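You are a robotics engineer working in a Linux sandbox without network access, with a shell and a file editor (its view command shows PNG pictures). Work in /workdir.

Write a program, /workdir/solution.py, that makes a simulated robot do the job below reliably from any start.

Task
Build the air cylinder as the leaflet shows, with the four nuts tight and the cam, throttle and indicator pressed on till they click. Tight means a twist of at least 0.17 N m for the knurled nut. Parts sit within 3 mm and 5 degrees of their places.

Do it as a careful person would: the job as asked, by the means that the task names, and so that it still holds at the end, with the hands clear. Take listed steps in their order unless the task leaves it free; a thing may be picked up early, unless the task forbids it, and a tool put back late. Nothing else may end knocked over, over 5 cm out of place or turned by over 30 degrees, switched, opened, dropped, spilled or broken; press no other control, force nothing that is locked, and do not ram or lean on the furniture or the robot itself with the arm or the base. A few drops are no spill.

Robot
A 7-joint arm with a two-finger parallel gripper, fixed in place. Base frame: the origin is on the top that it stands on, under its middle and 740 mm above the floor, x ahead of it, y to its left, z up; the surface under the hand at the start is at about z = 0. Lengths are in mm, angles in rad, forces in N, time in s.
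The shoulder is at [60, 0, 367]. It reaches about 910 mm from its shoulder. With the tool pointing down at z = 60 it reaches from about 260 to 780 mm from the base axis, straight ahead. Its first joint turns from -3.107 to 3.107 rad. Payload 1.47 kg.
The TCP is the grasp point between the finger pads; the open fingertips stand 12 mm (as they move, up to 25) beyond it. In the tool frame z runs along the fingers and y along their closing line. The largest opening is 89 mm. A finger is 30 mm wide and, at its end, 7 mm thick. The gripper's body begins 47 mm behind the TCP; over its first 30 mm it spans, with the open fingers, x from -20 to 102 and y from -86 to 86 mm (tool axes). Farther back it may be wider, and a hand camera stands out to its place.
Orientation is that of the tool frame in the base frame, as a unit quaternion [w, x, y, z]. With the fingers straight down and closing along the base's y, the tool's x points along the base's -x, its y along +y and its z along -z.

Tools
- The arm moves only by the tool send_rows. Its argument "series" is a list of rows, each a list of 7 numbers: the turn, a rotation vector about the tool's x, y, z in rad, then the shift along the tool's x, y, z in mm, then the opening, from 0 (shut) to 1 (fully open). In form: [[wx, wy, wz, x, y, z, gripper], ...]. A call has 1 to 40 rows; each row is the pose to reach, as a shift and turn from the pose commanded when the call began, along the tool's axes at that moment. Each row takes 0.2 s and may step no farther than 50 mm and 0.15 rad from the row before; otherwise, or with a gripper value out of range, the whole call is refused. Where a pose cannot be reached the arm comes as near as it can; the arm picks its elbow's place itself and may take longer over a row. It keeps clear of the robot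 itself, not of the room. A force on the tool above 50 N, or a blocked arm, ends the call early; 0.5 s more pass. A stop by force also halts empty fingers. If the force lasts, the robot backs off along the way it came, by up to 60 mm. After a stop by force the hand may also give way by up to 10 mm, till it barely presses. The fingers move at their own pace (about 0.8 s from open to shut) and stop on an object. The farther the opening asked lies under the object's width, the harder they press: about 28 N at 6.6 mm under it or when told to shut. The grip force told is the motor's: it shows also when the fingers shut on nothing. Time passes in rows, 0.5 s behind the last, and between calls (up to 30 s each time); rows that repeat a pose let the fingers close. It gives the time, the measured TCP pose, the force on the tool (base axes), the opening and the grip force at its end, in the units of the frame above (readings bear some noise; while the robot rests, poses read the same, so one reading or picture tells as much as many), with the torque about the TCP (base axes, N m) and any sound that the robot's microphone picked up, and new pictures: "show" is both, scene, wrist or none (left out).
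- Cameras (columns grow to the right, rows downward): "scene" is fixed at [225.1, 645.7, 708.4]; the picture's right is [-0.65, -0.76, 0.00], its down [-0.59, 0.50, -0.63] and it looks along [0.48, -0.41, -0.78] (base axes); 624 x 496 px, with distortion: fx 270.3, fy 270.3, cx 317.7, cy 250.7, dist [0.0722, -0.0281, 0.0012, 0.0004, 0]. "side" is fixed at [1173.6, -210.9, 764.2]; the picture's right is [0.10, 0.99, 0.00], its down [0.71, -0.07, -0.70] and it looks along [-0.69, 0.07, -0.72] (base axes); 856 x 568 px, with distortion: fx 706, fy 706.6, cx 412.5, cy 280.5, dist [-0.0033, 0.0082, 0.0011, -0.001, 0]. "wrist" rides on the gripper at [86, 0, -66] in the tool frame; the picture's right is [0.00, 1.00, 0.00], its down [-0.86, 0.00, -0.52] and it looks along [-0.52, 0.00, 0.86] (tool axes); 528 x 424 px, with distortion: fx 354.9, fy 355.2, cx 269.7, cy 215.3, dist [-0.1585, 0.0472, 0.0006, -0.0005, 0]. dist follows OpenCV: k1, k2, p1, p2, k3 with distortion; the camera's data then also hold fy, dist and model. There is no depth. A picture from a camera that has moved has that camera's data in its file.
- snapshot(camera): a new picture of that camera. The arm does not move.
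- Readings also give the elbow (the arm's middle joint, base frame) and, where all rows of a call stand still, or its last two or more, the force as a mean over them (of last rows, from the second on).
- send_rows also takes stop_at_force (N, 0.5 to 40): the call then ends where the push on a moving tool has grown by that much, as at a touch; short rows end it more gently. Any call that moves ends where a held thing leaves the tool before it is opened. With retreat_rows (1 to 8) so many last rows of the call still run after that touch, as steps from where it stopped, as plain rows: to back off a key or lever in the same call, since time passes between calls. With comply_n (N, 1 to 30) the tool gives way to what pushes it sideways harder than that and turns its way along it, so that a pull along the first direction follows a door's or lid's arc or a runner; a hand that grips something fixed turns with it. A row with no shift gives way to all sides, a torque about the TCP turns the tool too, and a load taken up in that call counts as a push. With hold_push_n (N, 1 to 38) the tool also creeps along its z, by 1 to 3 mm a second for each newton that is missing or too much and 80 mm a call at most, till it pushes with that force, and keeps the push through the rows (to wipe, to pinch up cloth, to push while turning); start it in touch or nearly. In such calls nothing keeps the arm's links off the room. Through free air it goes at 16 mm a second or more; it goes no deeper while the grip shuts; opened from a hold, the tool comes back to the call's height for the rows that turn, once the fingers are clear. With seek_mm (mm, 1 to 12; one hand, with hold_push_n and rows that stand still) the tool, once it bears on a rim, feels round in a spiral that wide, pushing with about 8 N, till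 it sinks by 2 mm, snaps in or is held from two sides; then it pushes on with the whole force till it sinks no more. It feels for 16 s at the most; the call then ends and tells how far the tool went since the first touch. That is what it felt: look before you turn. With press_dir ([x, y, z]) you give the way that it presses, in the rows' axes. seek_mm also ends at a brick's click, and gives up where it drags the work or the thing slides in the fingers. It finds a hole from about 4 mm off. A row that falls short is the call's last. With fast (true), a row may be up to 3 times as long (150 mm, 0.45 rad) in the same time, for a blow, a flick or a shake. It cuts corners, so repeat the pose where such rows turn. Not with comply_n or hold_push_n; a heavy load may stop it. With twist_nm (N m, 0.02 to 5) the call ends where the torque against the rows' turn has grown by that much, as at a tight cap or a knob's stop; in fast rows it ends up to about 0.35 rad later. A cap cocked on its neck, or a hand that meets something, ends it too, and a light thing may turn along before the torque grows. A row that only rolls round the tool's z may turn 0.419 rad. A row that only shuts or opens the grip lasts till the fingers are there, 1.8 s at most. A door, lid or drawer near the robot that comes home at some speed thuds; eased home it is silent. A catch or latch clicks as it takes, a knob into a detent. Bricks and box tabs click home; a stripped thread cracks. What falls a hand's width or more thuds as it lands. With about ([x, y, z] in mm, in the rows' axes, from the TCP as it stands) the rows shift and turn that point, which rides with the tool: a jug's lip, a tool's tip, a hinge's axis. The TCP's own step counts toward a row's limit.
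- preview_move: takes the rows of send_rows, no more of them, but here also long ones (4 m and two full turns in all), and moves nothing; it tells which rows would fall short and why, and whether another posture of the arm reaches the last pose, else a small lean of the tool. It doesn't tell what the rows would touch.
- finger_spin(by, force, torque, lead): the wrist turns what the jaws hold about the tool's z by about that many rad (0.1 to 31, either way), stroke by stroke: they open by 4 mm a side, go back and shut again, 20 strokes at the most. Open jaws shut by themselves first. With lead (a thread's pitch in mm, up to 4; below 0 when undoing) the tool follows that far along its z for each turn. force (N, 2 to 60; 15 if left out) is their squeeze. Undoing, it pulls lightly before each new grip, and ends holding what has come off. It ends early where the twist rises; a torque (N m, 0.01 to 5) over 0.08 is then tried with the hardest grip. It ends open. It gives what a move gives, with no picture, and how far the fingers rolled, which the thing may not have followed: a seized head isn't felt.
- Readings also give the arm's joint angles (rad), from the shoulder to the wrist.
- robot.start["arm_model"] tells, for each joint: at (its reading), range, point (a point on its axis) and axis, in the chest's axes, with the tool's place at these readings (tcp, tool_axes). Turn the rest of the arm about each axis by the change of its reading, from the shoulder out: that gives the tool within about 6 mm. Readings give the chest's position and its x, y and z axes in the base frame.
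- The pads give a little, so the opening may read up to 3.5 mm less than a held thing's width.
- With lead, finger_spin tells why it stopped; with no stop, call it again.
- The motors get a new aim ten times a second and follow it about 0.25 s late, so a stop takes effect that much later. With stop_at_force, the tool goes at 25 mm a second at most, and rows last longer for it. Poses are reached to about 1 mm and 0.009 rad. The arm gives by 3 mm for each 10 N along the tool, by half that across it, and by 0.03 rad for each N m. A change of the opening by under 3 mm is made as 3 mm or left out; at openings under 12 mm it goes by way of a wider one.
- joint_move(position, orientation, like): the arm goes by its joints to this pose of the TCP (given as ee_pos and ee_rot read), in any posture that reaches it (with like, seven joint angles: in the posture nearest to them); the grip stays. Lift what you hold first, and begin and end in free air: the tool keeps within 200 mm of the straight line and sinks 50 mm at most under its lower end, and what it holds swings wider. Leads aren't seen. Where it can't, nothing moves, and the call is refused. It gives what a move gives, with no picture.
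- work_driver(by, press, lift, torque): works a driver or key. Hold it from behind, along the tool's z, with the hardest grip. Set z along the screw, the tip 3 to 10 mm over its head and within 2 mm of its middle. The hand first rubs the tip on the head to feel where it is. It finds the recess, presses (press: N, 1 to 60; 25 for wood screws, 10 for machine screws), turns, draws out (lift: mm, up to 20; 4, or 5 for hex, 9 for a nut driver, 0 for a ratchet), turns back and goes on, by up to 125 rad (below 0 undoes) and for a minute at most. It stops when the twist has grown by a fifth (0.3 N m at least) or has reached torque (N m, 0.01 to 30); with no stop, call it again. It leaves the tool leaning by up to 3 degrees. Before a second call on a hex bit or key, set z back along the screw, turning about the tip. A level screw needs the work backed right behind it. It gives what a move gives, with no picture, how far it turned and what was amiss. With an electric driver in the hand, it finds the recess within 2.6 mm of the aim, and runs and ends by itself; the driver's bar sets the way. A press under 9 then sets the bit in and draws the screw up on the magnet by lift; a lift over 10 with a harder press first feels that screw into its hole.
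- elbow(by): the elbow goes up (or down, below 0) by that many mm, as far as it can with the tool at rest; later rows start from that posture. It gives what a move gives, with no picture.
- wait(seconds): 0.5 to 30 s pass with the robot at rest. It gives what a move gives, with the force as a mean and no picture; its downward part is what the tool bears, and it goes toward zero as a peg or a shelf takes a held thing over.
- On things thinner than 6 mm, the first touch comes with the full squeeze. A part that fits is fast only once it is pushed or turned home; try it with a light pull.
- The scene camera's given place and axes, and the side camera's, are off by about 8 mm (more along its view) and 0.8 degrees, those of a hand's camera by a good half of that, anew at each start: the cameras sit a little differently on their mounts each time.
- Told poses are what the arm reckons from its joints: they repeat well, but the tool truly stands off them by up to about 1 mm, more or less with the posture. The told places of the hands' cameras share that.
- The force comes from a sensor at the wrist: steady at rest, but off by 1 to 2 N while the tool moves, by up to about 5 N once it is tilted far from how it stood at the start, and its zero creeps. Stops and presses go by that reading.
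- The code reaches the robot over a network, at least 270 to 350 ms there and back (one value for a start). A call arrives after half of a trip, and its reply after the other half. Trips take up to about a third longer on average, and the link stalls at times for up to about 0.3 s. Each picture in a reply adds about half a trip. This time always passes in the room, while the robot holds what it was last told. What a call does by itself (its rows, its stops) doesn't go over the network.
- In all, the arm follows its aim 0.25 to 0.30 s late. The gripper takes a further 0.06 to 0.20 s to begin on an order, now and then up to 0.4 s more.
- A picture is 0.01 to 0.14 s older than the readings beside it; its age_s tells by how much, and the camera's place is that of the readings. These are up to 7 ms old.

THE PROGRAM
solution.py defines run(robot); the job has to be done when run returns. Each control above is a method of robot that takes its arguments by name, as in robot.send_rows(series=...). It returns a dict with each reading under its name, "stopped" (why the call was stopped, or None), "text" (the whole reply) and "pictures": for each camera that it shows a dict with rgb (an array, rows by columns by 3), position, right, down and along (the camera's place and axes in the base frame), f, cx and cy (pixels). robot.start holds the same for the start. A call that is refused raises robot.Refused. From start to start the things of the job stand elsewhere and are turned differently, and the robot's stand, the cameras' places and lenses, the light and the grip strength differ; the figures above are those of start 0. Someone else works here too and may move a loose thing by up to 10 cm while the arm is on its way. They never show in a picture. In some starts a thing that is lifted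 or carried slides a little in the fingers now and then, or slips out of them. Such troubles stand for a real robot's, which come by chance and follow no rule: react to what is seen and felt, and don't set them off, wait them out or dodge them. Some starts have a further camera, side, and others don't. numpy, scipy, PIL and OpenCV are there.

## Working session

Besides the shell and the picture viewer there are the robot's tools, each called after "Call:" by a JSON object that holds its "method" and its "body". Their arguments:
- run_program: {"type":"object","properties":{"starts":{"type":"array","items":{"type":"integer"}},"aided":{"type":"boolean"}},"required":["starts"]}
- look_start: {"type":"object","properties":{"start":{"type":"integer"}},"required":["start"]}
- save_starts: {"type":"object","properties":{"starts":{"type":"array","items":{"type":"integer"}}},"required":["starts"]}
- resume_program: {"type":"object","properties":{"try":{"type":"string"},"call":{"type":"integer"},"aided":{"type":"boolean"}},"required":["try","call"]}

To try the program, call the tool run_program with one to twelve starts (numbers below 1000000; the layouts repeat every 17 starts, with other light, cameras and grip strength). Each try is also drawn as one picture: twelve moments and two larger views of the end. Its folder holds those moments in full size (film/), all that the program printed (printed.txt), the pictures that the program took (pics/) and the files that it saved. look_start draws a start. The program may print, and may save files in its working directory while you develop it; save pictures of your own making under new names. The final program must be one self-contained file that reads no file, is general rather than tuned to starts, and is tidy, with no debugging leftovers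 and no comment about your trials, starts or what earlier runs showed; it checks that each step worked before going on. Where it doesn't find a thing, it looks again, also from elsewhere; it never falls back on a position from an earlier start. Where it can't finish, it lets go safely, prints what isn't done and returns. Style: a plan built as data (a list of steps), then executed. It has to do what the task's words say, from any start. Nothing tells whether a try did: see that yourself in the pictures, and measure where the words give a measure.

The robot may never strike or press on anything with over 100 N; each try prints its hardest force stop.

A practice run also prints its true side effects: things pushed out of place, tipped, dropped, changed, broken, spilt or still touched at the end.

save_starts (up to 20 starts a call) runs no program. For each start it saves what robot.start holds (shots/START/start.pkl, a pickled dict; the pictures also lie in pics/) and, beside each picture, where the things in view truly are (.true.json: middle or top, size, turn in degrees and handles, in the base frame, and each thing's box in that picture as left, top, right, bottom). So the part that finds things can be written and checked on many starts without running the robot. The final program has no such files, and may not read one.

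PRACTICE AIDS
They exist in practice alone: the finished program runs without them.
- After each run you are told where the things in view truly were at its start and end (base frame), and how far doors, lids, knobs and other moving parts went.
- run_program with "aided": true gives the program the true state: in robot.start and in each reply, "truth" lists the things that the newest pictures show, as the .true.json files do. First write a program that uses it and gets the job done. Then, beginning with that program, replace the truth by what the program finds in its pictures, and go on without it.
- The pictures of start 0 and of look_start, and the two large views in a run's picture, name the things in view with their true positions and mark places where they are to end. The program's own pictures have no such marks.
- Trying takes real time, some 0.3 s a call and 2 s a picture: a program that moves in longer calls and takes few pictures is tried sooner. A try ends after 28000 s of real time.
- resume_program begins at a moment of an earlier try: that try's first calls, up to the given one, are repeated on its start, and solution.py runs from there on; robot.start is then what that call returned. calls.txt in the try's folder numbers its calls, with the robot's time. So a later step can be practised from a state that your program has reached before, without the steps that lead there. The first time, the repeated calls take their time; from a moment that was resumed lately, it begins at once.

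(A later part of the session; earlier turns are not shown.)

Call:
{"method": "run_program", "body": {"starts": [170,172,174,177,180,182,185,186], "aided": true}}

```text
start 170: the program ran to its end; ended at 1430 s after 648 calls; force stops 0; side effects: none; picture: runs/023_start170/film.png
truly, at the start (base frame, mm): cylinder base middle [489.0, -360.0, 63.0], turned 133.0 degrees; cylinder barrel middle [678.0, -519.0, 35.0], turned -114.0 degrees; piston middle [350.0, -295.0, 64.0], turned -42.0 degrees; stop sleeve middle [628.0, -200.0, 10.0], turned -99.0 degrees; return spring middle [615.0, -293.0, 22.0], turned -82.0 degrees; front cap middle [726.0, -375.0, 18.0], turned 68.0 degrees; guide bush middle [568.0, -479.0, 12.0], turned -132.0 degrees; knurled nut middle [453.0, -139.0, 9.0], turned -21.0 degrees; knurled nut middle [231.0, 64.0, 9.0], turned -161.0 degrees; knurled nut middle [347.0, 47.0, 9.0], turned -86.0 degrees; knurled nut middle [363.0, -8.0, 9.0], turned 138.0 degrees; trip cam middle [291.0, -176.0, 12.0], turned 5.0 degrees; air throttle middle [434.0, -5.0, 9.0], turned -28.0 degrees; pressure indicator middle [384.0, -103.0, 8.0], turned -105.0 degrees; leaflet middle [246.0, -436.0, 133.0], turned 145.0 degrees; fitting holder middle [258.0, -95.0, 9.0], turned 135.0 degrees
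truly, at the end (base frame, mm): cylinder base middle [489.0, -360.0, 63.0], turned 133.0 degrees; cylinder barrel middle [478.0, -370.0, 65.0], turned -122.0 degrees; piston middle [478.0, -370.0, 99.0], turned -44.0 degrees; stop sleeve middle [478.0, -371.0, 61.0], turned -96.0 degrees; return spring middle [478.0, -369.0, 73.0], turned 174.0 degrees; front cap middle [478.0, -371.0, 113.0], turned 43.0 degrees; guide bush middle [510.0, -408.0, 22.0], turned -132.0 degrees; knurled nut middle [476.0, -410.0, 127.0], turned 97.0 degrees; knurled nut middle [517.0, -372.0, 127.0], turned -95.0 degrees; knurled nut middle [438.0, -369.0, 127.0], turned -6.0 degrees; knurled nut middle [479.0, -331.0, 127.0], turned -132.0 degrees; trip cam middle [478.0, -370.0, 165.0], turned 5.0 degrees; air throttle middle [538.0, -344.0, 56.0], turned 89.0 degrees; pressure indicator middle [508.0, -312.0, 53.0], turned 91.0 degrees; leaflet middle [246.0, -436.0, 133.0], turned 145.0 degrees; fitting holder middle [258.0, -95.0, 9.0], turned 135.0 degrees
[89 t=196 rt=164 cpu=19] TROUBLE the sleeve slipped out
[128 t=277 rt=229 cpu=23] TROUBLE the spring slipped out
[250 t=534 rt=436 cpu=37] TROUBLE the nut slipped out
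[296 t=635 rt=513 cpu=43] TROUBLE the nut slipped out
[342 t=734 rt=588 cpu=48] TROUBLE the nut slipped out
[388 t=835 rt=677 cpu=53] TROUBLE the nut slipped out
[467 t=1020 rt=839 cpu=67] TROUBLE the bush slipped out
[482 t=1043 rt=868 cpu=78] TROUBLE there is no way to take the bush
[497 t=1076 rt=900 cpu=86] TROUBLE there is no way to take the bush
Gave up on 'set in: bush': there is no way to take the bush.
[512 t=1108 rt=921 cpu=87] TROUBLE the cam slipped out
[557 t=1207 rt=1008 cpu=93] TROUBLE the throttle slipped out
[610 t=1333 rt=1106 cpu=101] TROUBLE the indicator slipped out
Not done: set in: bush
calls 648 t 1429 rt 1182

start 172: the program ran to its end; ended at 810 s after 315 calls; force stops 0; side effects: none; picture: runs/023_start172/film.png
truly, at the start (base frame, mm): cylinder base middle [455.0, -203.0, 63.0], turned 135.0 degrees; cylinder barrel middle [555.0, -7.0, 35.0], turned -27.0 degrees; piston middle [709.0, -154.0, 64.0], turned 179.0 degrees; stop sleeve middle [609.0, -215.0, 10.0], turned 23.0 degrees; return spring middle [625.0, -139.0, 22.0], turned -163.0 degrees; front cap middle [626.0, -332.0, 18.0], turned 110.0 degrees; guide bush middle [779.0, -419.0, 12.0], turned -120.0 degrees; knurled nut middle [523.0, -297.0, 9.0], turned -180.0 degrees; knurled nut middle [538.0, -78.0, 9.0], turned 170.0 degrees; knurled nut middle [498.0, 34.0, 9.0], turned -13.0 degrees; knurled nut middle [381.0, -104.0, 9.0], turned 69.0 degrees; trip cam middle [319.0, -75.0, 12.0], turned 86.0 degrees; air throttle middle [360.0, 90.0, 9.0], turned 111.0 degrees; pressure indicator middle [341.0, 12.0, 8.0], turned 174.0 degrees; leaflet middle [223.0, -365.0, 133.0], turned 138.0 degrees; fitting holder middle [258.0, -25.0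, 9.0], turned 135.0 degrees
truly, at the end (base frame, mm): cylinder base middle [455.0, -203.0, 63.0], turned 135.0 degrees; cylinder barrel middle [445.0, -214.0, 65.0], turned -49.0 degrees; piston middle [614.0, -258.0, 22.0], turned -141.0 degrees; stop sleeve middle [609.0, -215.0, 10.0], turned 23.0 degrees; return spring middle [625.0, -139.0, 22.0], turned -163.0 degrees; front cap middle [626.0, -332.0, 18.0], turned 109.0 degrees; guide bush middle [779.0, -419.0, 12.0], turned -120.0 degrees; knurled nut middle [523.0, -297.0, 9.0], turned -180.0 degrees; knurled nut middle [535.0, -70.0, 9.0], turned 172.0 degrees; knurled nut middle [498.0, 34.0, 9.0], turned -13.0 degrees; knurled nut middle [381.0, -104.0, 9.0], turned 69.0 degrees; trip cam middle [319.0, -75.0, 12.0], turned 86.0 degrees; air throttle middle [360.0, 90.0, 9.0], turned 111.0 degrees; pressure indicator middle [341.0, 12.0, 8.0], turned 174.0 degrees; leaflet middle [223.0, -365.0, 133.0], turned 138.0 degrees; fitting holder middle [258.0, -25.0, 9.0], turned 135.0 degrees
[42 t=104 rt=101 cpu=18] TROUBLE the barrel slipped out
[99 t=220 rt=192 cpu=23] TROUBLE the piston slipped out
[219 t=556 rt=459 cpu=83] TROUBLE the piston is nowhere to be seen
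[311 t=805 rt=639 cpu=128] TROUBLE the camera did not get to its viewpoint
Gave up on 'set in: piston': the camera did not get to its viewpoint.
Not done: set in: piston; set in: sleeve; set in: spring; set in: cap; screw on: nut; screw on: nut; screw on: nut; screw on: nut; set in: bush; press on: cam; press on: throttle; press on: indicator
calls 315 t 810 rt 641

start 174: the program ran to its end; ended at 1828 s after 811 calls; force stops 0; side effects: none; picture: runs/023_start174/film.png
truly, at the start (base frame, mm): cylinder base middle [385.0, -284.0, 63.0], turned -130.0 degrees; cylinder barrel middle [563.0, -327.0, 35.0], turned 155.0 degrees; piston middle [549.0, -638.0, 64.0], turned -68.0 degrees; stop sleeve middle [608.0, -587.0, 10.0], turned 171.0 degrees; return spring middle [209.0, -353.0, 22.0], turned 102.0 degrees; front cap middle [642.0, -492.0, 18.0], turned 3.0 degrees; guide bush middle [297.0, -427.0, 12.0], turned -119.0 degrees; knurled nut middle [292.0, -211.0, 9.0], turned -139.0 degrees; knurled nut middle [395.0, -148.0, 9.0], turned -79.0 degrees; knurled nut middle [479.0, -354.0, 9.0], turned 128.0 degrees; knurled nut middle [200.0, -130.0, 9.0], turned 171.0 degrees; trip cam middle [314.0, -153.0, 12.0], turned 128.0 degrees; air throttle middle [252.0, -65.0, 9.0], turned 83.0 degrees; pressure indicator middle [349.0, -38.0, 8.0], turned 174.0 degrees
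truly, at the end (base frame, mm): cylinder base middle [384.0, -284.0, 63.0], turned -130.0 degrees; cylinder barrel middle [395.0, -293.0, 65.0], turned -116.0 degrees; piston middle [396.0, -294.0, 99.0], turned -55.0 degrees; stop sleeve middle [396.0, -294.0, 61.0], turned -82.0 degrees; return spring middle [56.0, -337.0, 18.0], turned 11.0 degrees; front cap middle [396.0, -293.0, 113.0], turned -40.0 degrees; guide bush middle [396.0, -294.0, 128.0], turned -108.0 degrees; knurled nut middle [399.0, -333.0, 127.0], turned -42.0 degrees; knurled nut middle [356.0, -297.0, 127.0], turned 73.0 degrees; knurled nut middle [435.0, -290.0, 127.0], turned 118.0 degrees; knurled nut middle [392.0, -254.0, 127.0], turned -36.0 degrees; trip cam middle [396.0, -294.0, 165.0], turned 121.0 degrees; air throttle middle [362.0, -237.0, 56.0], turned 47.0 degrees; pressure indicator middle [334.0, -271.0, 53.0], turned -105.0 degrees; fitting holder middle [152.0, -201.0, 9.0], turned 135.0 degrees; leaflet middle [122.0, -542.0, 133.0], turned 142.0 degrees
[41 t=99 rt=89 cpu=16] TROUBLE the barrel slipped out
[135 t=296 rt=246 cpu=26] TROUBLE the sleeve slipped out
[233 t=509 rt=409 cpu=38] TROUBLE the spring slipped out
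[264 t=581 rt=460 cpu=50] TROUBLE there is no way to take the spring
[275 t=607 rt=475 cpu=52] TROUBLE there is no way to take the spring
Gave up on 'set in: spring': there is no way to take the spring.
[290 t=637 rt=494 cpu=53] TROUBLE the cap slipped out
[350 t=760 rt=587 cpu=61] TROUBLE the nut slipped out
[387 t=850 rt=653 cpu=65] TROUBLE the nut slipped out
[498 t=1128 rt=896 cpu=119] TROUBLE the nut slipped out
[584 t=1315 rt=1056 cpu=131] TROUBLE the nut slipped out
[648 t=1457 rt=1168 cpu=140] TROUBLE the bush slipped out
[687 t=1551 rt=1270 cpu=148] TROUBLE the cam slipped out
[730 t=1636 rt=1338 cpu=153] TROUBLE the throttle slipped out
[775 t=1742 rt=1420 cpu=160] TROUBLE the indicator slipped out
Not done: set in: spring
calls 811 t 1827 rt 1480

start 177: the program ran to its end; ended at 2390 s after 1007 calls; force stops 0; side effects: none; picture: runs/023_start177/film.png
truly, at the start (base frame, mm): cylinder base middle [367.0, -292.0, 63.0], turned 135.0 degrees; cylinder barrel middle [437.0, -371.0, 35.0], turned 53.0 degrees; piston middle [505.0, -332.0, 64.0], turned 54.0 degrees; stop sleeve middle [363.0, -133.0, 10.0], turned 149.0 degrees; return spring middle [211.0, -329.0, 22.0], turned 172.0 degrees; front cap middle [692.0, -533.0, 18.0], turned 157.0 degrees; guide bush middle [452.0, -436.0, 12.0], turned -91.0 degrees; knurled nut middle [535.0, -230.0, 9.0], turned -53.0 degrees; knurled nut middle [443.0, -149.0, 9.0], turned -7.0 degrees; knurled nut middle [201.0, -144.0, 9.0], turned -2.0 degrees; knurled nut middle [353.0, -38.0, 9.0], turned -168.0 degrees; trip cam middle [217.0, -15.0, 12.0], turned 176.0 degrees; air throttle middle [300.0, -172.0, 9.0], turned -31.0 degrees; pressure indicator middle [318.0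, -102.0, 8.0], turned 63.0 degrees; fitting holder middle [152.0, -201.0, 9.0], turned 135.0 degrees; leaflet middle [188.0, -594.0, 133.0], turned 140.0 degrees
truly, at the end (base frame, mm): cylinder base middle [366.0, -292.0, 63.0], turned 134.0 degrees; cylinder barrel middle [355.0, -303.0, 65.0], turned 56.0 degrees; piston middle [355.0, -303.0, 99.0], turned -49.0 degrees; stop sleeve middle [355.0, -304.0, 61.0], turned 120.0 degrees; return spring middle [356.0, -304.0, 73.0], turned -18.0 degrees; front cap middle [355.0, -303.0, 113.0], turned 134.0 degrees; guide bush middle [355.0, -303.0, 128.0], turned -66.0 degrees; knurled nut middle [355.0, -263.0, 127.0], turned 147.0 degrees; knurled nut middle [355.0, -342.0, 127.0], turned 174.0 degrees; knurled nut middle [315.0, -302.0, 127.0], turned -159.0 degrees; knurled nut middle [395.0, -303.0, 127.0], turned 49.0 degrees; trip cam middle [355.0, -303.0, 165.0], turned -154.0 degrees; air throttle middle [167.0, 185.0, 9.0], turned 113.0 degrees; pressure indicator middle [384.0, -243.0, 53.0], turned -169.0 degrees; fitting holder middle [152.0, -201.0, 9.0], turned 135.0 degrees; leaflet middle [188.0, -594.0, 133.0], turned 140.0 degrees
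[41 t=100 rt=84 cpu=18] TROUBLE the barrel slipped out
[82 t=181 rt=149 cpu=23] TROUBLE the piston slipped out
[207 t=439 rt=353 cpu=45] TROUBLE the piston cannot be taken up rightly
[241 t=511 rt=406 cpu=47] TROUBLE the sleeve slipped out
[278 t=587 rt=459 cpu=52] TROUBLE the spring slipped out
[374 t=810 rt=612 cpu=61] TROUBLE the nut slipped out
[458 t=1007 rt=788 cpu=82] TROUBLE the nut slipped out
[556 t=1227 rt=986 cpu=104] TROUBLE the nut slipped out
[633 t=1415 rt=1144 cpu=126] TROUBLE the nut slipped out
[730 t=1650 rt=1354 cpu=171] TROUBLE the bush slipped out
[781 t=1750 rt=1435 cpu=178] TROUBLE the cam slipped out
[824 t=1840 rt=1508 cpu=183] TROUBLE the throttle slipped out
[918 t=2126 rt=1743 cpu=255] TROUBLE the throttle is nowhere to be seen
[951 t=2228 rt=2201 cpu=655] TROUBLE the throttle is nowhere to be seen
Gave up on 'press on: throttle': the throttle is nowhere to be seen.
[968 t=2294 rt=2227 cpu=656] TROUBLE the indicator slipped out
Not done: press on: throttle
calls 1007 t 2389 rt 2291

start 180: the program ran to its end; ended at 1932 s after 867 calls; force stops 0; side effects: none; picture: runs/023_start180/film.png
truly, at the start (base frame, mm): cylinder base middle [332.0, -304.0, 63.0], turned -82.0 degrees; cylinder barrel middle [624.0, -478.0, 35.0], turned 108.0 degrees; piston middle [477.0, -439.0, 64.0], turned 14.0 degrees; stop sleeve middle [505.0, -495.0, 10.0], turned 58.0 degrees; return spring middle [588.0, -277.0, 22.0], turned -48.0 degrees; front cap middle [718.0, -406.0, 18.0], turned -110.0 degrees; guide bush middle [623.0, -571.0, 12.0], turned -14.0 degrees; knurled nut middle [274.0, -160.0, 9.0], turned -128.0 degrees; knurled nut middle [294.0, -99.0, 9.0], turned 118.0 degrees; knurled nut middle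 [351.0, -2.0, 9.0], turned -102.0 degrees; knurled nut middle [248.0, 11.0, 9.0], turned 84.0 degrees; trip cam middle [370.0, -144.0, 12.0], turned -158.0 degrees; air throttle middle [456.0, -240.0, 9.0], turned 144.0 degrees; pressure indicator middle [168.0, -234.0, 8.0], turned 81.0 degrees; fitting holder middle [187.0, -166.0, 9.0], turned 135.0 degrees; leaflet middle [148.0, -464.0, 133.0], turned 135.0 degrees
truly, at the end (base frame, mm): cylinder base middle [332.0, -304.0, 63.0], turned -83.0 degrees; cylinder barrel middle [347.0, -302.0, 65.0], turned 65.0 degrees; piston middle [347.0, -303.0, 99.0], turned -26.0 degrees; stop sleeve middle [347.0, -303.0, 61.0], turned -31.0 degrees; return spring middle [347.0, -304.0, 73.0], turned -144.0 degrees; front cap middle [347.0, -303.0, 113.0], turned -173.0 degrees; guide bush middle [347.0, -303.0, 128.0], turned -47.0 degrees; knurled nut middle [371.0, -271.0, 127.0], turned 50.0 degrees; knurled nut middle [448.0, -200.0, 11.0], turned 19.0 degrees; knurled nut middle [379.0, -326.0, 127.0], turned 179.0 degrees; knurled nut middle [316.0, -278.0, 127.0], turned -13.0 degrees; trip cam middle [347.0, -303.0, 165.0], turned 161.0 degrees; air throttle middle [746.0, -409.0, 9.0], turned -26.0 degrees; pressure indicator middle [315.0, -228.0, 8.0], turned 108.0 degrees
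[89 t=191 rt=170 cpu=18] TROUBLE the sleeve slipped out
[154 t=325 rt=287 cpu=25] TROUBLE the spring slipped out
[210 t=442 rt=382 cpu=30] TROUBLE the cap slipped out
[263 t=548 rt=449 cpu=35] TROUBLE the nut slipped out
[332 t=691 rt=565 cpu=42] TROUBLE the nut slipped out
[357 t=748 rt=618 cpu=58] TROUBLE there is no way to take the nut
[498 t=1097 rt=879 cpu=91] TROUBLE the nut is nowhere to be seen
Gave up on 'screw on: nut': the nut is nowhere to be seen.
[513 t=1128 rt=901 cpu=92] TROUBLE the nut slipped out
[578 t=1275 rt=1022 cpu=100] TROUBLE the nut slipped out
[693 t=1568 rt=1268 cpu=149] TROUBLE the bush slipped out
[748 t=1675 rt=1355 cpu=155] TROUBLE the cam slipped out
[798 t=1774 rt=1439 cpu=162] TROUBLE the throttle slipped out
[817 t=1814 rt=1477 cpu=176] TROUBLE there is no way to take the throttle
[828 t=1838 rt=1503 cpu=184] TROUBLE there is no way to take the throttle
Gave up on 'press on: throttle': there is no way to take the throttle.
[843 t=1879 rt=1532 cpu=187] TROUBLE the indicator slipped out
[852 t=1899 rt=1548 cpu=190] TROUBLE there is no way to take the indicator
[863 t=1927 rt=1571 cpu=193] TROUBLE there is no way to take the indicator
Gave up on 'press on: indicator': there is no way to take the indicator.
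Not done: screw on: nut; press on: throttle; press on: indicator
calls 867 t 1932 rt 1574

start 182: the program ran to its end; ended at 1636 s after 708 calls; force stops 0; side effects: none; picture: runs/023_start182/film.png
truly, at the start (base frame, mm): cylinder base middle [405.0, -158.0, 63.0], turned -108.0 degrees; cylinder barrel middle [596.0, -143.0, 35.0], turned -56.0 degrees; piston middle [716.0, -440.0, 64.0], turned 129.0 degrees; stop sleeve middle [497.0, -337.0, 10.0], turned -116.0 degrees; return spring middle [814.0, -355.0, 22.0], turned -56.0 degrees; front cap middle [632.0, -338.0, 18.0], turned 168.0 degrees; guide bush middle [458.0, 65.0, 12.0], turned 28.0 degrees; knurled nut middle [573.0, -218.0, 9.0], turned 27.0 degrees; knurled nut middle [386.0, 9.0, 9.0], turned 157.0 degrees; knurled nut middle [272.0, 207.0, 9.0], turned -147.0 degrees; knurled nut middle [544.0, 25.0, 9.0], turned -114.0 degrees; trip cam middle [296.0, 50.0, 12.0], turned 33.0 degrees; air throttle middle [507.0, -18.0, 9.0], turned -88.0 degrees; pressure indicator middle [412.0, 111.0, 8.0], turned 39.0 degrees; leaflet middle [339.0, -411.0, 133.0], turned 141.0 degrees; fitting holder middle [293.0, -60.0, 9.0], turned 135.0 degrees
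truly, at the end (base frame, mm): cylinder base middle [405.0, -158.0, 63.0], turned -108.0 degrees; cylinder barrel middle [419.0, -163.0, 65.0], turned -59.0 degrees; piston middle [419.0, -163.0, 99.0], turned 145.0 degrees; stop sleeve middle [419.0, -163.0, 61.0], turned -91.0 degrees; return spring middle [421.0, -164.0, 73.0], turned -52.0 degrees; front cap middle [419.0, -163.0, 113.0], turned 162.0 degrees; guide bush middle [419.0, -163.0, 128.0], turned -47.0 degrees; knurled nut middle [455.0, -145.0, 127.0], turned -68.0 degrees; knurled nut middle [396.0, -102.0, 19.0], turned 153.0 degrees; knurled nut middle [401.0, -127.0, 127.0], turned -68.0 degrees; knurled nut middle [438.0, -198.0, 127.0], turned -37.0 degrees; trip cam middle [419.0, -163.0, 165.0], turned 6.0 degrees; air throttle middle [367.0, -123.0, 56.0], turned -142.0 degrees; pressure indicator middle [354.0, -164.0, 53.0], turned -105.0 degrees; fitting holder middle [293.0, -60.0, 9.0], turned 135.0 degrees; leaflet middle [339.0, -411.0, 133.0], turned 141.0 degrees
[87 t=190 rt=151 cpu=18] TROUBLE the sleeve slipped out
[126 t=272 rt=217 cpu=25] TROUBLE the spring slipped out
[199 t=426 rt=353 cpu=31] TROUBLE the nut slipped out
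[277 t=605 rt=496 cpu=42] TROUBLE the nut slipped out
[302 t=659 rt=545 cpu=58] TROUBLE there is no way to take the nut
[371 t=848 rt=665 cpu=78] TROUBLE there is no way to take the nut
Gave up on 'screw on: nut': there is no way to take the nut.
[387 t=888 rt=689 cpu=78] TROUBLE the nut slipped out
[458 t=1051 rt=866 cpu=120] TROUBLE there is no way to take the nut
[482 t=1130 rt=918 cpu=126] TROUBLE the nut slipped out
[530 t=1234 rt=1019 cpu=133] TROUBLE the bush slipped out
[581 t=1337 rt=1102 cpu=142] TROUBLE the cam slipped out
[626 t=1428 rt=1181 cpu=149] TROUBLE the throttle slipped out
[674 t=1546 rt=1271 cpu=156] TROUBLE the indicator slipped out
Not done: screw on: nut
calls 708 t 1635 rt 1339

start 185: the program ran to its end; ended at 1408 s after 640 calls; force stops 0; side effects: none; picture: runs/023_start185/film.png
truly, at the start (base frame, mm): cylinder base middle [404.0, -318.0, 63.0], turned 130.0 degrees; cylinder barrel middle [484.0, -502.0, 35.0], turned 12.0 degrees; piston middle [611.0, -440.0, 64.0], turned 48.0 degrees; stop sleeve middle [583.0, -226.0, 10.0], turned 25.0 degrees; return spring middle [300.0, -402.0, 22.0], turned 135.0 degrees; front cap middle [729.0, -423.0, 18.0], turned -34.0 degrees; guide bush middle [286.0, -144.0, 12.0], turned 18.0 degrees; knurled nut middle [232.0, -83.0, 9.0], turned -141.0 degrees; knurled nut middle [416.0, -32.0, 9.0], turned 112.0 degrees; knurled nut middle [350.0, -170.0, 9.0], turned -22.0 degrees; knurled nut middle [404.0, -127.0, 9.0], turned -70.0 degrees; trip cam middle [301.0, -290.0, 12.0], turned 10.0 degrees; air throttle middle [298.0, -52.0, 9.0], turned 82.0 degrees; pressure indicator middle [331.0, -231.0, 8.0], turned 85.0 degrees; leaflet middle [247.0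, -556.0, 133.0], turned 133.0 degrees; fitting holder middle [187.0, -166.0, 9.0], turned 135.0 degrees
truly, at the end (base frame, mm): cylinder base middle [403.0, -319.0, 63.0], turned 130.0 degrees; cylinder barrel middle [391.0, -328.0, 65.0], turned -121.0 degrees; piston middle [391.0, -329.0, 99.0], turned 37.0 degrees; stop sleeve middle [391.0, -329.0, 61.0], turned -26.0 degrees; return spring middle [392.0, -330.0, 73.0], turned 136.0 degrees; front cap middle [390.0, -328.0, 113.0], turned -50.0 degrees; guide bush middle [391.0, -328.0, 128.0], turned -5.0 degrees; knurled nut middle [352.0, -325.0, 127.0], turned -10.0 degrees; knurled nut middle [431.0, -332.0, 127.0], turned -137.0 degrees; knurled nut middle [388.0, -368.0, 127.0], turned 80.0 degrees; knurled nut middle [395.0, -289.0, 127.0], turned 51.0 degrees; trip cam middle [391.0, -329.0, 165.0], turned 12.0 degrees; air throttle middle [453.0, -305.0, 56.0], turned -172.0 degrees; pressure indicator middle [425.0, -272.0, 53.0], turned 36.0 degrees; fitting holder middle [187.0, -166.0, 9.0], turned 135.0 degrees; leaflet middle [247.0, -556.0, 133.0], turned 133.0 degrees
[41 t=101 rt=97 cpu=16] TROUBLE the barrel slipped out
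[137 t=306 rt=267 cpu=27] TROUBLE the sleeve slipped out
[174 t=383 rt=333 cpu=30] TROUBLE the spring slipped out
[212 t=466 rt=396 cpu=37] TROUBLE the cap slipped out
[265 t=574 rt=469 cpu=41] TROUBLE the nut slipped out
[311 t=670 rt=552 cpu=46] TROUBLE the nut slipped out
[358 t=772 rt=637 cpu=54] TROUBLE the nut slipped out
[404 t=868 rt=727 cpu=59] TROUBLE the nut slipped out
[450 t=966 rt=816 cpu=65] TROUBLE the bush slipped out
[491 t=1057 rt=896 cpu=73] TROUBLE the cam slipped out
[552 t=1183 rt=1002 cpu=82] TROUBLE the throttle slipped out
[598 t=1294 rt=1089 cpu=89] TROUBLE the indicator slipped out
[608 t=1321 rt=1110 cpu=93] TROUBLE the arm did not get there: it fell short
The air cylinder is built.
calls 640 t 1408 rt 1182

start 186: the program ran to its end; ended at 1617 s after 723 calls; force stops 0; side effects: none; picture: runs/023_start186/film.png
truly, at the start (base frame, mm): cylinder base middle [512.0, -274.0, 63.0], turned 50.0 degrees; cylinder barrel middle [439.0, -372.0, 35.0], turned -135.0 degrees; piston middle [652.0, -240.0, 64.0], turned -157.0 degrees; stop sleeve middle [496.0, -99.0, 10.0], turned 135.0 degrees; return spring middle [457.0, -143.0, 22.0], turned -25.0 degrees; front cap middle [552.0, -581.0, 18.0], turned -3.0 degrees; guide bush middle [703.0, -389.0, 12.0], turned 68.0 degrees; knurled nut middle [196.0, 71.0, 9.0], turned 27.0 degrees; knurled nut middle [264.0, -74.0, 9.0], turned 43.0 degrees; knurled nut middle [328.0, 22.0, 9.0], turned -112.0 degrees; knurled nut middle [385.0, -153.0, 9.0], turned 179.0 degrees; trip cam middle [347.0, -32.0, 12.0], turned -43.0 degrees; air throttle middle [290.0, -293.0, 9.0], turned 37.0 degrees; pressure indicator middle [283.0, -205.0, 8.0], turned 55.0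 degrees; fitting holder middle [223.0, -131.0, 9.0], turned 135.0 degrees
truly, at the end (base frame, mm): cylinder base middle [512.0, -274.0, 63.0], turned 50.0 degrees; cylinder barrel middle [500.0, -264.0, 65.0], turned -130.0 degrees; piston middle [500.0, -265.0, 99.0], turned -175.0 degrees; stop sleeve middle [500.0, -265.0, 61.0], turned 108.0 degrees; return spring middle [501.0, -266.0, 73.0], turned 3.0 degrees; front cap middle [500.0, -265.0, 113.0], turned 50.0 degrees; guide bush middle [500.0, -265.0, 128.0], turned 67.0 degrees; knurled nut middle [504.0, -304.0, 127.0], turned 105.0 degrees; knurled nut middle [540.0, -261.0, 127.0], turned 58.0 degrees; knurled nut middle [497.0, -225.0, 127.0], turned -18.0 degrees; knurled nut middle [461.0, -268.0, 127.0], turned -72.0 degrees; trip cam middle [500.0, -265.0, 165.0], turned -76.0 degrees; air throttle middle [533.0, -321.0, 56.0], turned -143.0 degrees; pressure indicator middle [562.0, -288.0, 53.0], turned -76.0 degrees; fitting holder middle [223.0, -131.0, 9.0], turned 135.0 degrees; leaflet middle [171.0, -455.0, 133.0], turned 133.0 degrees
[75 t=164 rt=142 cpu=18] TROUBLE the sleeve slipped out
[124 t=262 rt=222 cpu=23] TROUBLE the spring slipped out
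[193 t=409 rt=348 cpu=29] TROUBLE the nut slipped out
[241 t=511 rt=435 cpu=38] TROUBLE the nut slipped out
[337 t=743 rt=598 cpu=64] TROUBLE the nut cannot be taken up rightly
[418 t=930 rt=758 cpu=78] TROUBLE the nut slipped out
[466 t=1032 rt=843 cpu=86] TROUBLE the nut slipped out
[528 t=1172 rt=961 cpu=94] TROUBLE the bush slipped out
[579 t=1277 rt=1052 cpu=101] TROUBLE the cam slipped out
[623 t=1365 rt=1136 cpu=109] TROUBLE the throttle slipped out
[673 t=1487 rt=1232 cpu=120] TROUBLE the indicator slipped out
The air cylinder is built.
calls 723 t 1616 rt 1346
```

```bash
cd /workdir; f(){ echo "== $1"; cut -c1-330 runs/023_start$1/notes.txt | sed 's/np.float64//g' | grep -v -E "stroke|seated|\] base|held|refind" | awk -v a=$2 -v b=$3 '{n=substr($1,2)+0; if(n>=a&&n<=b)print}'; }; f 172 95 315; f 177 80 240; f 180 330 498
```

```text
== 172
[99 t=220 rt=192 cpu=23] DROP piston [ 480.  -213.7  257.5] 13 18
[99 t=220 rt=192 cpu=23] TROUBLE the piston slipped out
[108 t=235 rt=206 cpu=27] examined piston [ 613.99 -254.26   12.74] ((0.8862054277734243), (0.8632946001367054), 0.3458216552734375, 1) []
[116 t=256 rt=225 cpu=32] examined piston [ 520.38 -197.33   12.74] ((0.9076211730965767), (0.8892773892773893), 0.33668756763837493, 1) []
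[122 t=272 rt=242 cpu=36] examined piston [ 528.98 -190.41   12.74] ((0.8150624016595659), (0.7640449438202247), 0.4020349156786824, 1) []
[134 t=302 rt=270 cpu=42] examined piston [ 608.63 -265.62   12.74] ((0.7481575486619506), (0.6947960618846695), 0.4067229735545623, 1) []
[142 t=318 rt=286 cpu=46] examined piston [ 516.07 -212.82   12.74] ((0.7897034823624532), (0.7670299727520435), 0.34534701922081956, 1) []
[172 t=416 rt=364 cpu=60] examined piston [ 575.98 -231.94   64.  ] ((0.879291336317256), (0.8026960784313726), 0.35319051577176663, 1) []
[180 t=438 rt=379 cpu=64] examined piston [ 575.83 -234.91   64.  ] ((0.9963722152794089), (0.8651488616462347), 0.4624467072663484, 1) []
[186 t=457 rt=391 cpu=66] examined piston [ 513.14 -172.77   41.33] ((0.7237009179726719), (0.7859116022099447), 0.3755786315254543, 1) []
[192 t=473 rt=403 cpu=69] examined piston [ 497.3  -192.29  111.83] ((0.46596664918382225), (0.5297619047619048), 0.3724094888438349, 1) []
[219 t=556 rt=459 cpu=83] TROUBLE the piston is nowhere to be seen
[228 t=575 rt=472 cpu=86] examined piston [ 533.22 -185.39   19.44] ((0.6919008670147717), (0.7757774140752864), 0.3322469058789705, 1) []
[236 t=594 rt=486 cpu=90] examined piston [ 520.49 -197.24   12.74] ((0.9009613801741171), (0.8839080459770114), 0.33410666839421144, 1) []
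[246 t=617 rt=503 cpu=95] examined piston [ 613.75 -254.8    12.74] ((0.873992330957828), (0.8582781456953642), 0.3314283705249275, 1) []
[254 t=636 rt=520 cpu=99] examined piston [ 609.11 -263.11   12.74] ((0.7863339575927616), (0.7300435413642961), 0.4125808324569311, 1) []
[262 t=655 rt=534 cpu=104] examined piston [ 565.31 -218.45   64.  ] ((0.7348338611245415), (0.6279411764705882), 0.41378536930790655, 1) []
[270 t=678 rt=549 cpu=108] examined piston [ 559.73 -224.65   64.  ] ((0.8152952888816372), (0.7372654155495979), 0.3560597466640785, 1) []
[300 t=769 rt=616 cpu=123] examined piston [ 615.74 -219.51   12.74] ((0.7364103207664786), (0.6304023845007451), 0.512015872531467, 1) []
[308 t=793 rt=632 cpu=127] examined piston [ 489.8  -194.81  127.03] ((0.46790045239564804), (0.5067237163814181), 0.4223534720284598, 1) []
[311 t=805 rt=639 cpu=128] TROUBLE the camera did not get to its viewpoint
[311 t=805 rt=639 cpu=128] DONE set in: piston the camera did not get to its viewpoint
== 177
[82 t=181 rt=149 cpu=23] DROP piston [ 354.8 -301.1  257. ] 9 13
[82 t=181 rt=149 cpu=23] TROUBLE the piston slipped out
[97 t=205 rt=170 cpu=27] examined piston [ 517.23 -346.3    12.74] ((0.9460768387936785), (0.8081100651701666), 0.5759335472470238, 1) [(array([ 517.46, -346.46,   12.74]), 1.715658654710426, ((1.035049158517716), (0.8554545923835911), 0.45918913226824976, 3))]
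[97 t=205 rt=170 cpu=27] move piston [562.6   -0.66  30.37   0.45  -0.26] [581.69  -0.52  49.2   -1.02   1.45] False
[99 t=210 rt=174 cpu=27] spot piston [ 0.39  0.69 -0.  ] 0.47 0.898886827458256
[102 t=219 rt=179 cpu=27] spot piston [ 0.9  0.6 -0. ] 0.3 None
[102 t=219 rt=179 cpu=27] not taken  25.7
[111 t=233 rt=191 cpu=29] examined piston [ 517.01 -346.82   12.74] ((0.8864480621561767), (0.8222849083215797), 0.4283263076691938, 1) [(array([ 517.43, -346.82,   12.74]), 1.715658654710426, ((1.0205353406841648), (0.8580034850720747), 0.4250637112241803, 3))]
[111 t=233 rt=191 cpu=29] move piston [565.19  -0.66  32.07   0.43  -0.52] [550.62  -0.63  51.64  -1.03   1.19] False
[113 t=238 rt=194 cpu=29] spot piston [ 1.02  0.34 -0.  ] 0.47 0.9243821468092954
[116 t=247 rt=201 cpu=29] spot piston [-0.22  0.04 -0.  ] 0.23 None
[116 t=247 rt=201 cpu=29] not taken  25.7
[125 t=261 rt=213 cpu=31] examined piston [ 517.64 -346.19   12.74] ((0.8864892760523334), (0.8151260504201681), 0.44272645126433063, 1) [(array([ 517.61, -346.61,   12.74]), 1.715658654710426, ((1.0354170320871399), (0.8558096969766721), 0.4592146702209357, 3))]
[125 t=261 rt=213 cpu=32] move piston [583.71  -0.64  29.1    0.42  -0.13] [580.62  -0.51  72.19  -1.03   1.58] False
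[127 t=266 rt=216 cpu=32] spot piston [-0.23 -0.01 -0.  ] 0.45 0.8898534997287032
[130 t=276 rt=222 cpu=32] spot piston [ 0.17  0.37 -0.  ] 0.29 None
[130 t=276 rt=222 cpu=32] not taken  25.7
[137 t=287 rt=232 cpu=34] examined piston [ 448.26 -331.34   64.  ] ((0.8152692103676747), (0.7414545454545455), 0.3476293298262584, 1) []
[141 t=298 rt=241 cpu=35] examined piston [ 436.24 -298.2    20.51] ((0.7136777872279071), (0.7943478260869565), 0.33865992228190106, 1) []
[147 t=309 rt=251 cpu=37] examined piston [ 517.49 -346.74   12.74] ((0.8875084085365627), (0.8162692847124825), 0.44247824764816013, 1) [(array([ 517.58, -346.53,   12.74]), 1.715658654710426, ((1.0270909829678179), (0.8484698444510114), 0.457242277033613, 3))]
[147 t=309 rt=251 cpu=37] move piston [584.39  -0.64  31.22   0.42  -0.39] [549.48  -0.63  72.69  -1.03   1.32] False
[149 t=314 rt=255 cpu=37] spot piston [ 0.8   0.06 -0.  ] 0.43 0.9003724394785847
[152 t=324 rt=260 cpu=37] spot piston [ 1.46  0.06 -0.  ] 0.32 None
[152 t=324 rt=260 cpu=37] not taken  25.7
[159 t=335 rt=271 cpu=39] examined piston [ 441.48 -326.57   20.28] ((0.5831025601937568), (0.5826255763164281), 0.5009539677546575, 1) []
[165 t=349 rt=283 cpu=40] examined piston [ 517.33 -346.83   12.74] ((0.875475976853885), (0.8108484005563282), 0.4292551525951137, 1) [(array([ 517.36, -346.55,   12.74]), 1.715658654710426, ((1.026527488084081), (0.8395314918706541), 0.4739919924268536, 3))]
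[165 t=349 rt=283 cpu=41] move piston [610.77  -0.62  26.88   0.41   0.  ] [549.53  -0.63 102.11  -1.03   1.72] False
[167 t=352 rt=285 cpu=41] spot piston [ 0.51  0.76 -0.  ] 0.43 0.8851761846901579
[170 t=361 rt=292 cpu=41] spot piston [0.22 0.39 0.  ] 0.32 None
[170 t=361 rt=292 cpu=41] not taken  26.0
[179 t=374 rt=305 cpu=42] examined piston [ 516.86 -347.96   12.74] ((0.8601603222715403), (0.8133704735376045), 0.3935796974678717, 1) [(array([ 517.63, -346.69,   12.74]), 1.715658654710426, ((1.0192927247799315), (0.8504130971843799), 0.4377592551911035, 3))]
[179 t=374 rt=305 cpu=43] move piston [562.6   -0.66  30.37   0.74  -0.26] [581.69  -0.52  49.2   -1.02   1.45] False
[181 t=378 rt=308 cpu=43] spot piston [ 0.43  0.78 -0.  ] 0.43 0.900092936802974
[184 t=388 rt=315 cpu=43] spot piston [ 0.32 -0.22 -0.  ] 0.32 None
[184 t=388 rt=315 cpu=43] not taken  63.9
[193 t=402 rt=327 cpu=44] examined piston [ 517.02 -348.01   12.74] ((0.8648361323899846), (0.819971870604782), 0.38972852357040494, 1) [(array([ 517.51, -346.77,   12.74]), 1.715658654710426, ((1.0344610187631067), (0.8500258922114984), 0.46887025310321656, 3))]
[193 t=402 rt=327 cpu=45] move piston [562.9   -0.66  30.37   0.14  -0.26] [581.69  -0.52  49.2   -1.02   1.45] False
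[195 t=406 rt=330 cpu=45] spot piston [ 0.46  0.26 -0.  ] 0.47 0.9039888682745826
[198 t=416 rt=335 cpu=45] spot piston [ 0.06 -0.11 -0.  ] 0.43 None
[199 t=418 rt=336 cpu=45] H [-46.03   0.    20.69] [-47.04   0.    21.29] 9.5
[207 t=439 rt=353 cpu=45] TROUBLE the piston cannot be taken up rightly
[213 t=453 rt=362 cpu=46] move piston [589.82  -0.54 117.05   0.     0.  ] [421.76  -0.8  152.05   0.     0.  ] True
[215 t=456 rt=365 cpu=46] spot piston [-0.06 -0.57 -0.  ] 0.7 0.9066543438077634
[218 t=463 rt=370 cpu=46] spot piston [-0.08  0.22 -0.  ] 0.62 0.9201149425287356
[219 t=465 rt=372 cpu=46] H [  0.42  -0.   117.2 ] [  0.     0.   117.05] 10.0
[227 t=485 rt=391 cpu=47] probe [-1.26  0.14 35.  ] [ 0.1 -0.4  0.3]
[230 t=489 rt=393 cpu=47] DONE set in: piston None
[230 t=489 rt=393 cpu=47] move sleeve [330.    -0.41  32.19  -0.     0.  ] [421.82  -0.8  129.19   0.     0.  ] True
[232 t=491 rt=395 cpu=47] spot sleeve [-0.7  0.1  0. ] 0.89 0.889937106918239
[235 t=500 rt=400 cpu=47] spot sleeve [ 0.69 -0.06 -0.  ] 0.72 0.9149201596806387
[236 t=503 rt=401 cpu=47] H [ 1.29  0.   32.6 ] [ 0.    0.   32.19] 19.6
== 180
[332 t=691 rt=565 cpu=42] DROP nut [ 330.9 -279.8  209.1] 10 15
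[332 t=691 rt=565 cpu=42] TROUBLE the nut slipped out
[341 t=708 rt=583 cpu=50] examined nut [ 338.45 -238.02  124.74] ((0.7101162948662049), (0.758043758043758), 0.40414507364489366, 1) []
[345 t=722 rt=598 cpu=54] examined nut [ 300.24 -366.05  108.58] ((0.5330952605840489), (0.4802342606149341), 0.5057219999382295, 1) [(array([ 293.82, -346.19,  108.3 ]), 0.8203047484373349, ((0.4989373864866778), (0.4421610444023469), 0.4135526841686618, 3))]
[345 t=722 rt=598 cpu=54] move nut [419.72  -1.   125.58  -1.38  -0.39] [527.07  -0.91  31.03   1.01   0.43] False
[347 t=730 rt=603 cpu=54] spot nut [0.87 0.41 0.  ] 0.5 0.4640453418349274
[350 t=736 rt=606 cpu=54] spot nut [-0.38  0.06 -0.  ] 0.31 0.29845814977973567
[350 t=736 rt=606 cpu=54] not taken  38.0
[357 t=748 rt=617 cpu=58] examined nut [ 312.71 -328.59   38.95] ((0.6997704661572494), (0.710128055878929), 0.4792848205566406, 1) [(array([ 313.13, -328.14,   38.25]), 1.5707963267948966, ((0.5708338946207134), (0.5761266465352899), 0.339414496170847, 2))]
[357 t=748 rt=618 cpu=58] TROUBLE there is no way to take the nut
[374 t=778 rt=641 cpu=62] examined nut [ 282.81 -262.04   18.26] ((0.4600844010031332), (0.5440729483282675), 0.33202290534973145, 1) []
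[386 t=806 rt=663 cpu=66] examined nut [ 544.64 -185.73    8.5 ] ((0.8107697448421348), (0.704225352112676), 0.4130887854589175, 1) [(array([ 545.07, -185.25,    8.5 ]), 0.0, ((0.7171058118409411), (0.5338183175821476), 0.366574988517587, 3))]
[386 t=806 rt=663 cpu=66] move nut [519.37  -0.36  32.16   0.     0.  ] [424.09  -0.9  152.16  -0.54   0.  ] True
[388 t=810 rt=666 cpu=67] spot nut [0.34 0.59 0.  ] 0.25 0.519811320754717
[391 t=819 rt=673 cpu=67] spot nut [ 0.59 -0.07 -0.  ] 0.25 0.046766881412550705
[391 t=819 rt=673 cpu=67] not taken  38.8
[404 t=845 rt=695 cpu=70] examined nut [ 545.86 -187.28   10.4 ] ((0.5890424430445805), (0.4432773109243697), 0.5915302642404217, 1) []
[412 t=862 rt=708 cpu=72] examined nut [ 544.71 -192.44    8.5 ] ((0.5642855922046207), (0.43705463182897863), 0.4544619207512842, 1) [(array([ 546.31, -187.19,   10.4 ]), 0.8203047484373349, ((0.5721749168032593), (0.4332463126772828), 0.3778572082519531, 3))]
[412 t=862 rt=708 cpu=72] move nut [520.84  -0.37  30.82  -1.74   0.26] [522.88  -0.4   27.44  -1.02   1.08] False
[414 t=868 rt=711 cpu=72] spot nut [ 0.06 -0.86 -0.  ] 0.41 0.3585253456221198
[417 t=877 rt=718 cpu=72] spot nut [ 0.08  0.6  -0.  ] 0.2 0.4079951787866613
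[417 t=877 rt=718 cpu=72] not taken  38.4
[434 t=914 rt=747 cpu=75] examined nut [ 544.57 -186.77    8.5 ] ((0.6453704429483245), (0.5092592592592593), 0.47222236737813034, 1) []
[470 t=1004 rt=809 cpu=84] examined nut [ 536.65 -181.97    8.5 ] ((0.5584195225296361), (0.425414364640884), 0.4660103157775043, 1) []
[498 t=1097 rt=879 cpu=91] TROUBLE the nut is nowhere to be seen
[498 t=1097 rt=879 cpu=91] DONE screw on: nut the nut is nowhere to be seen
```

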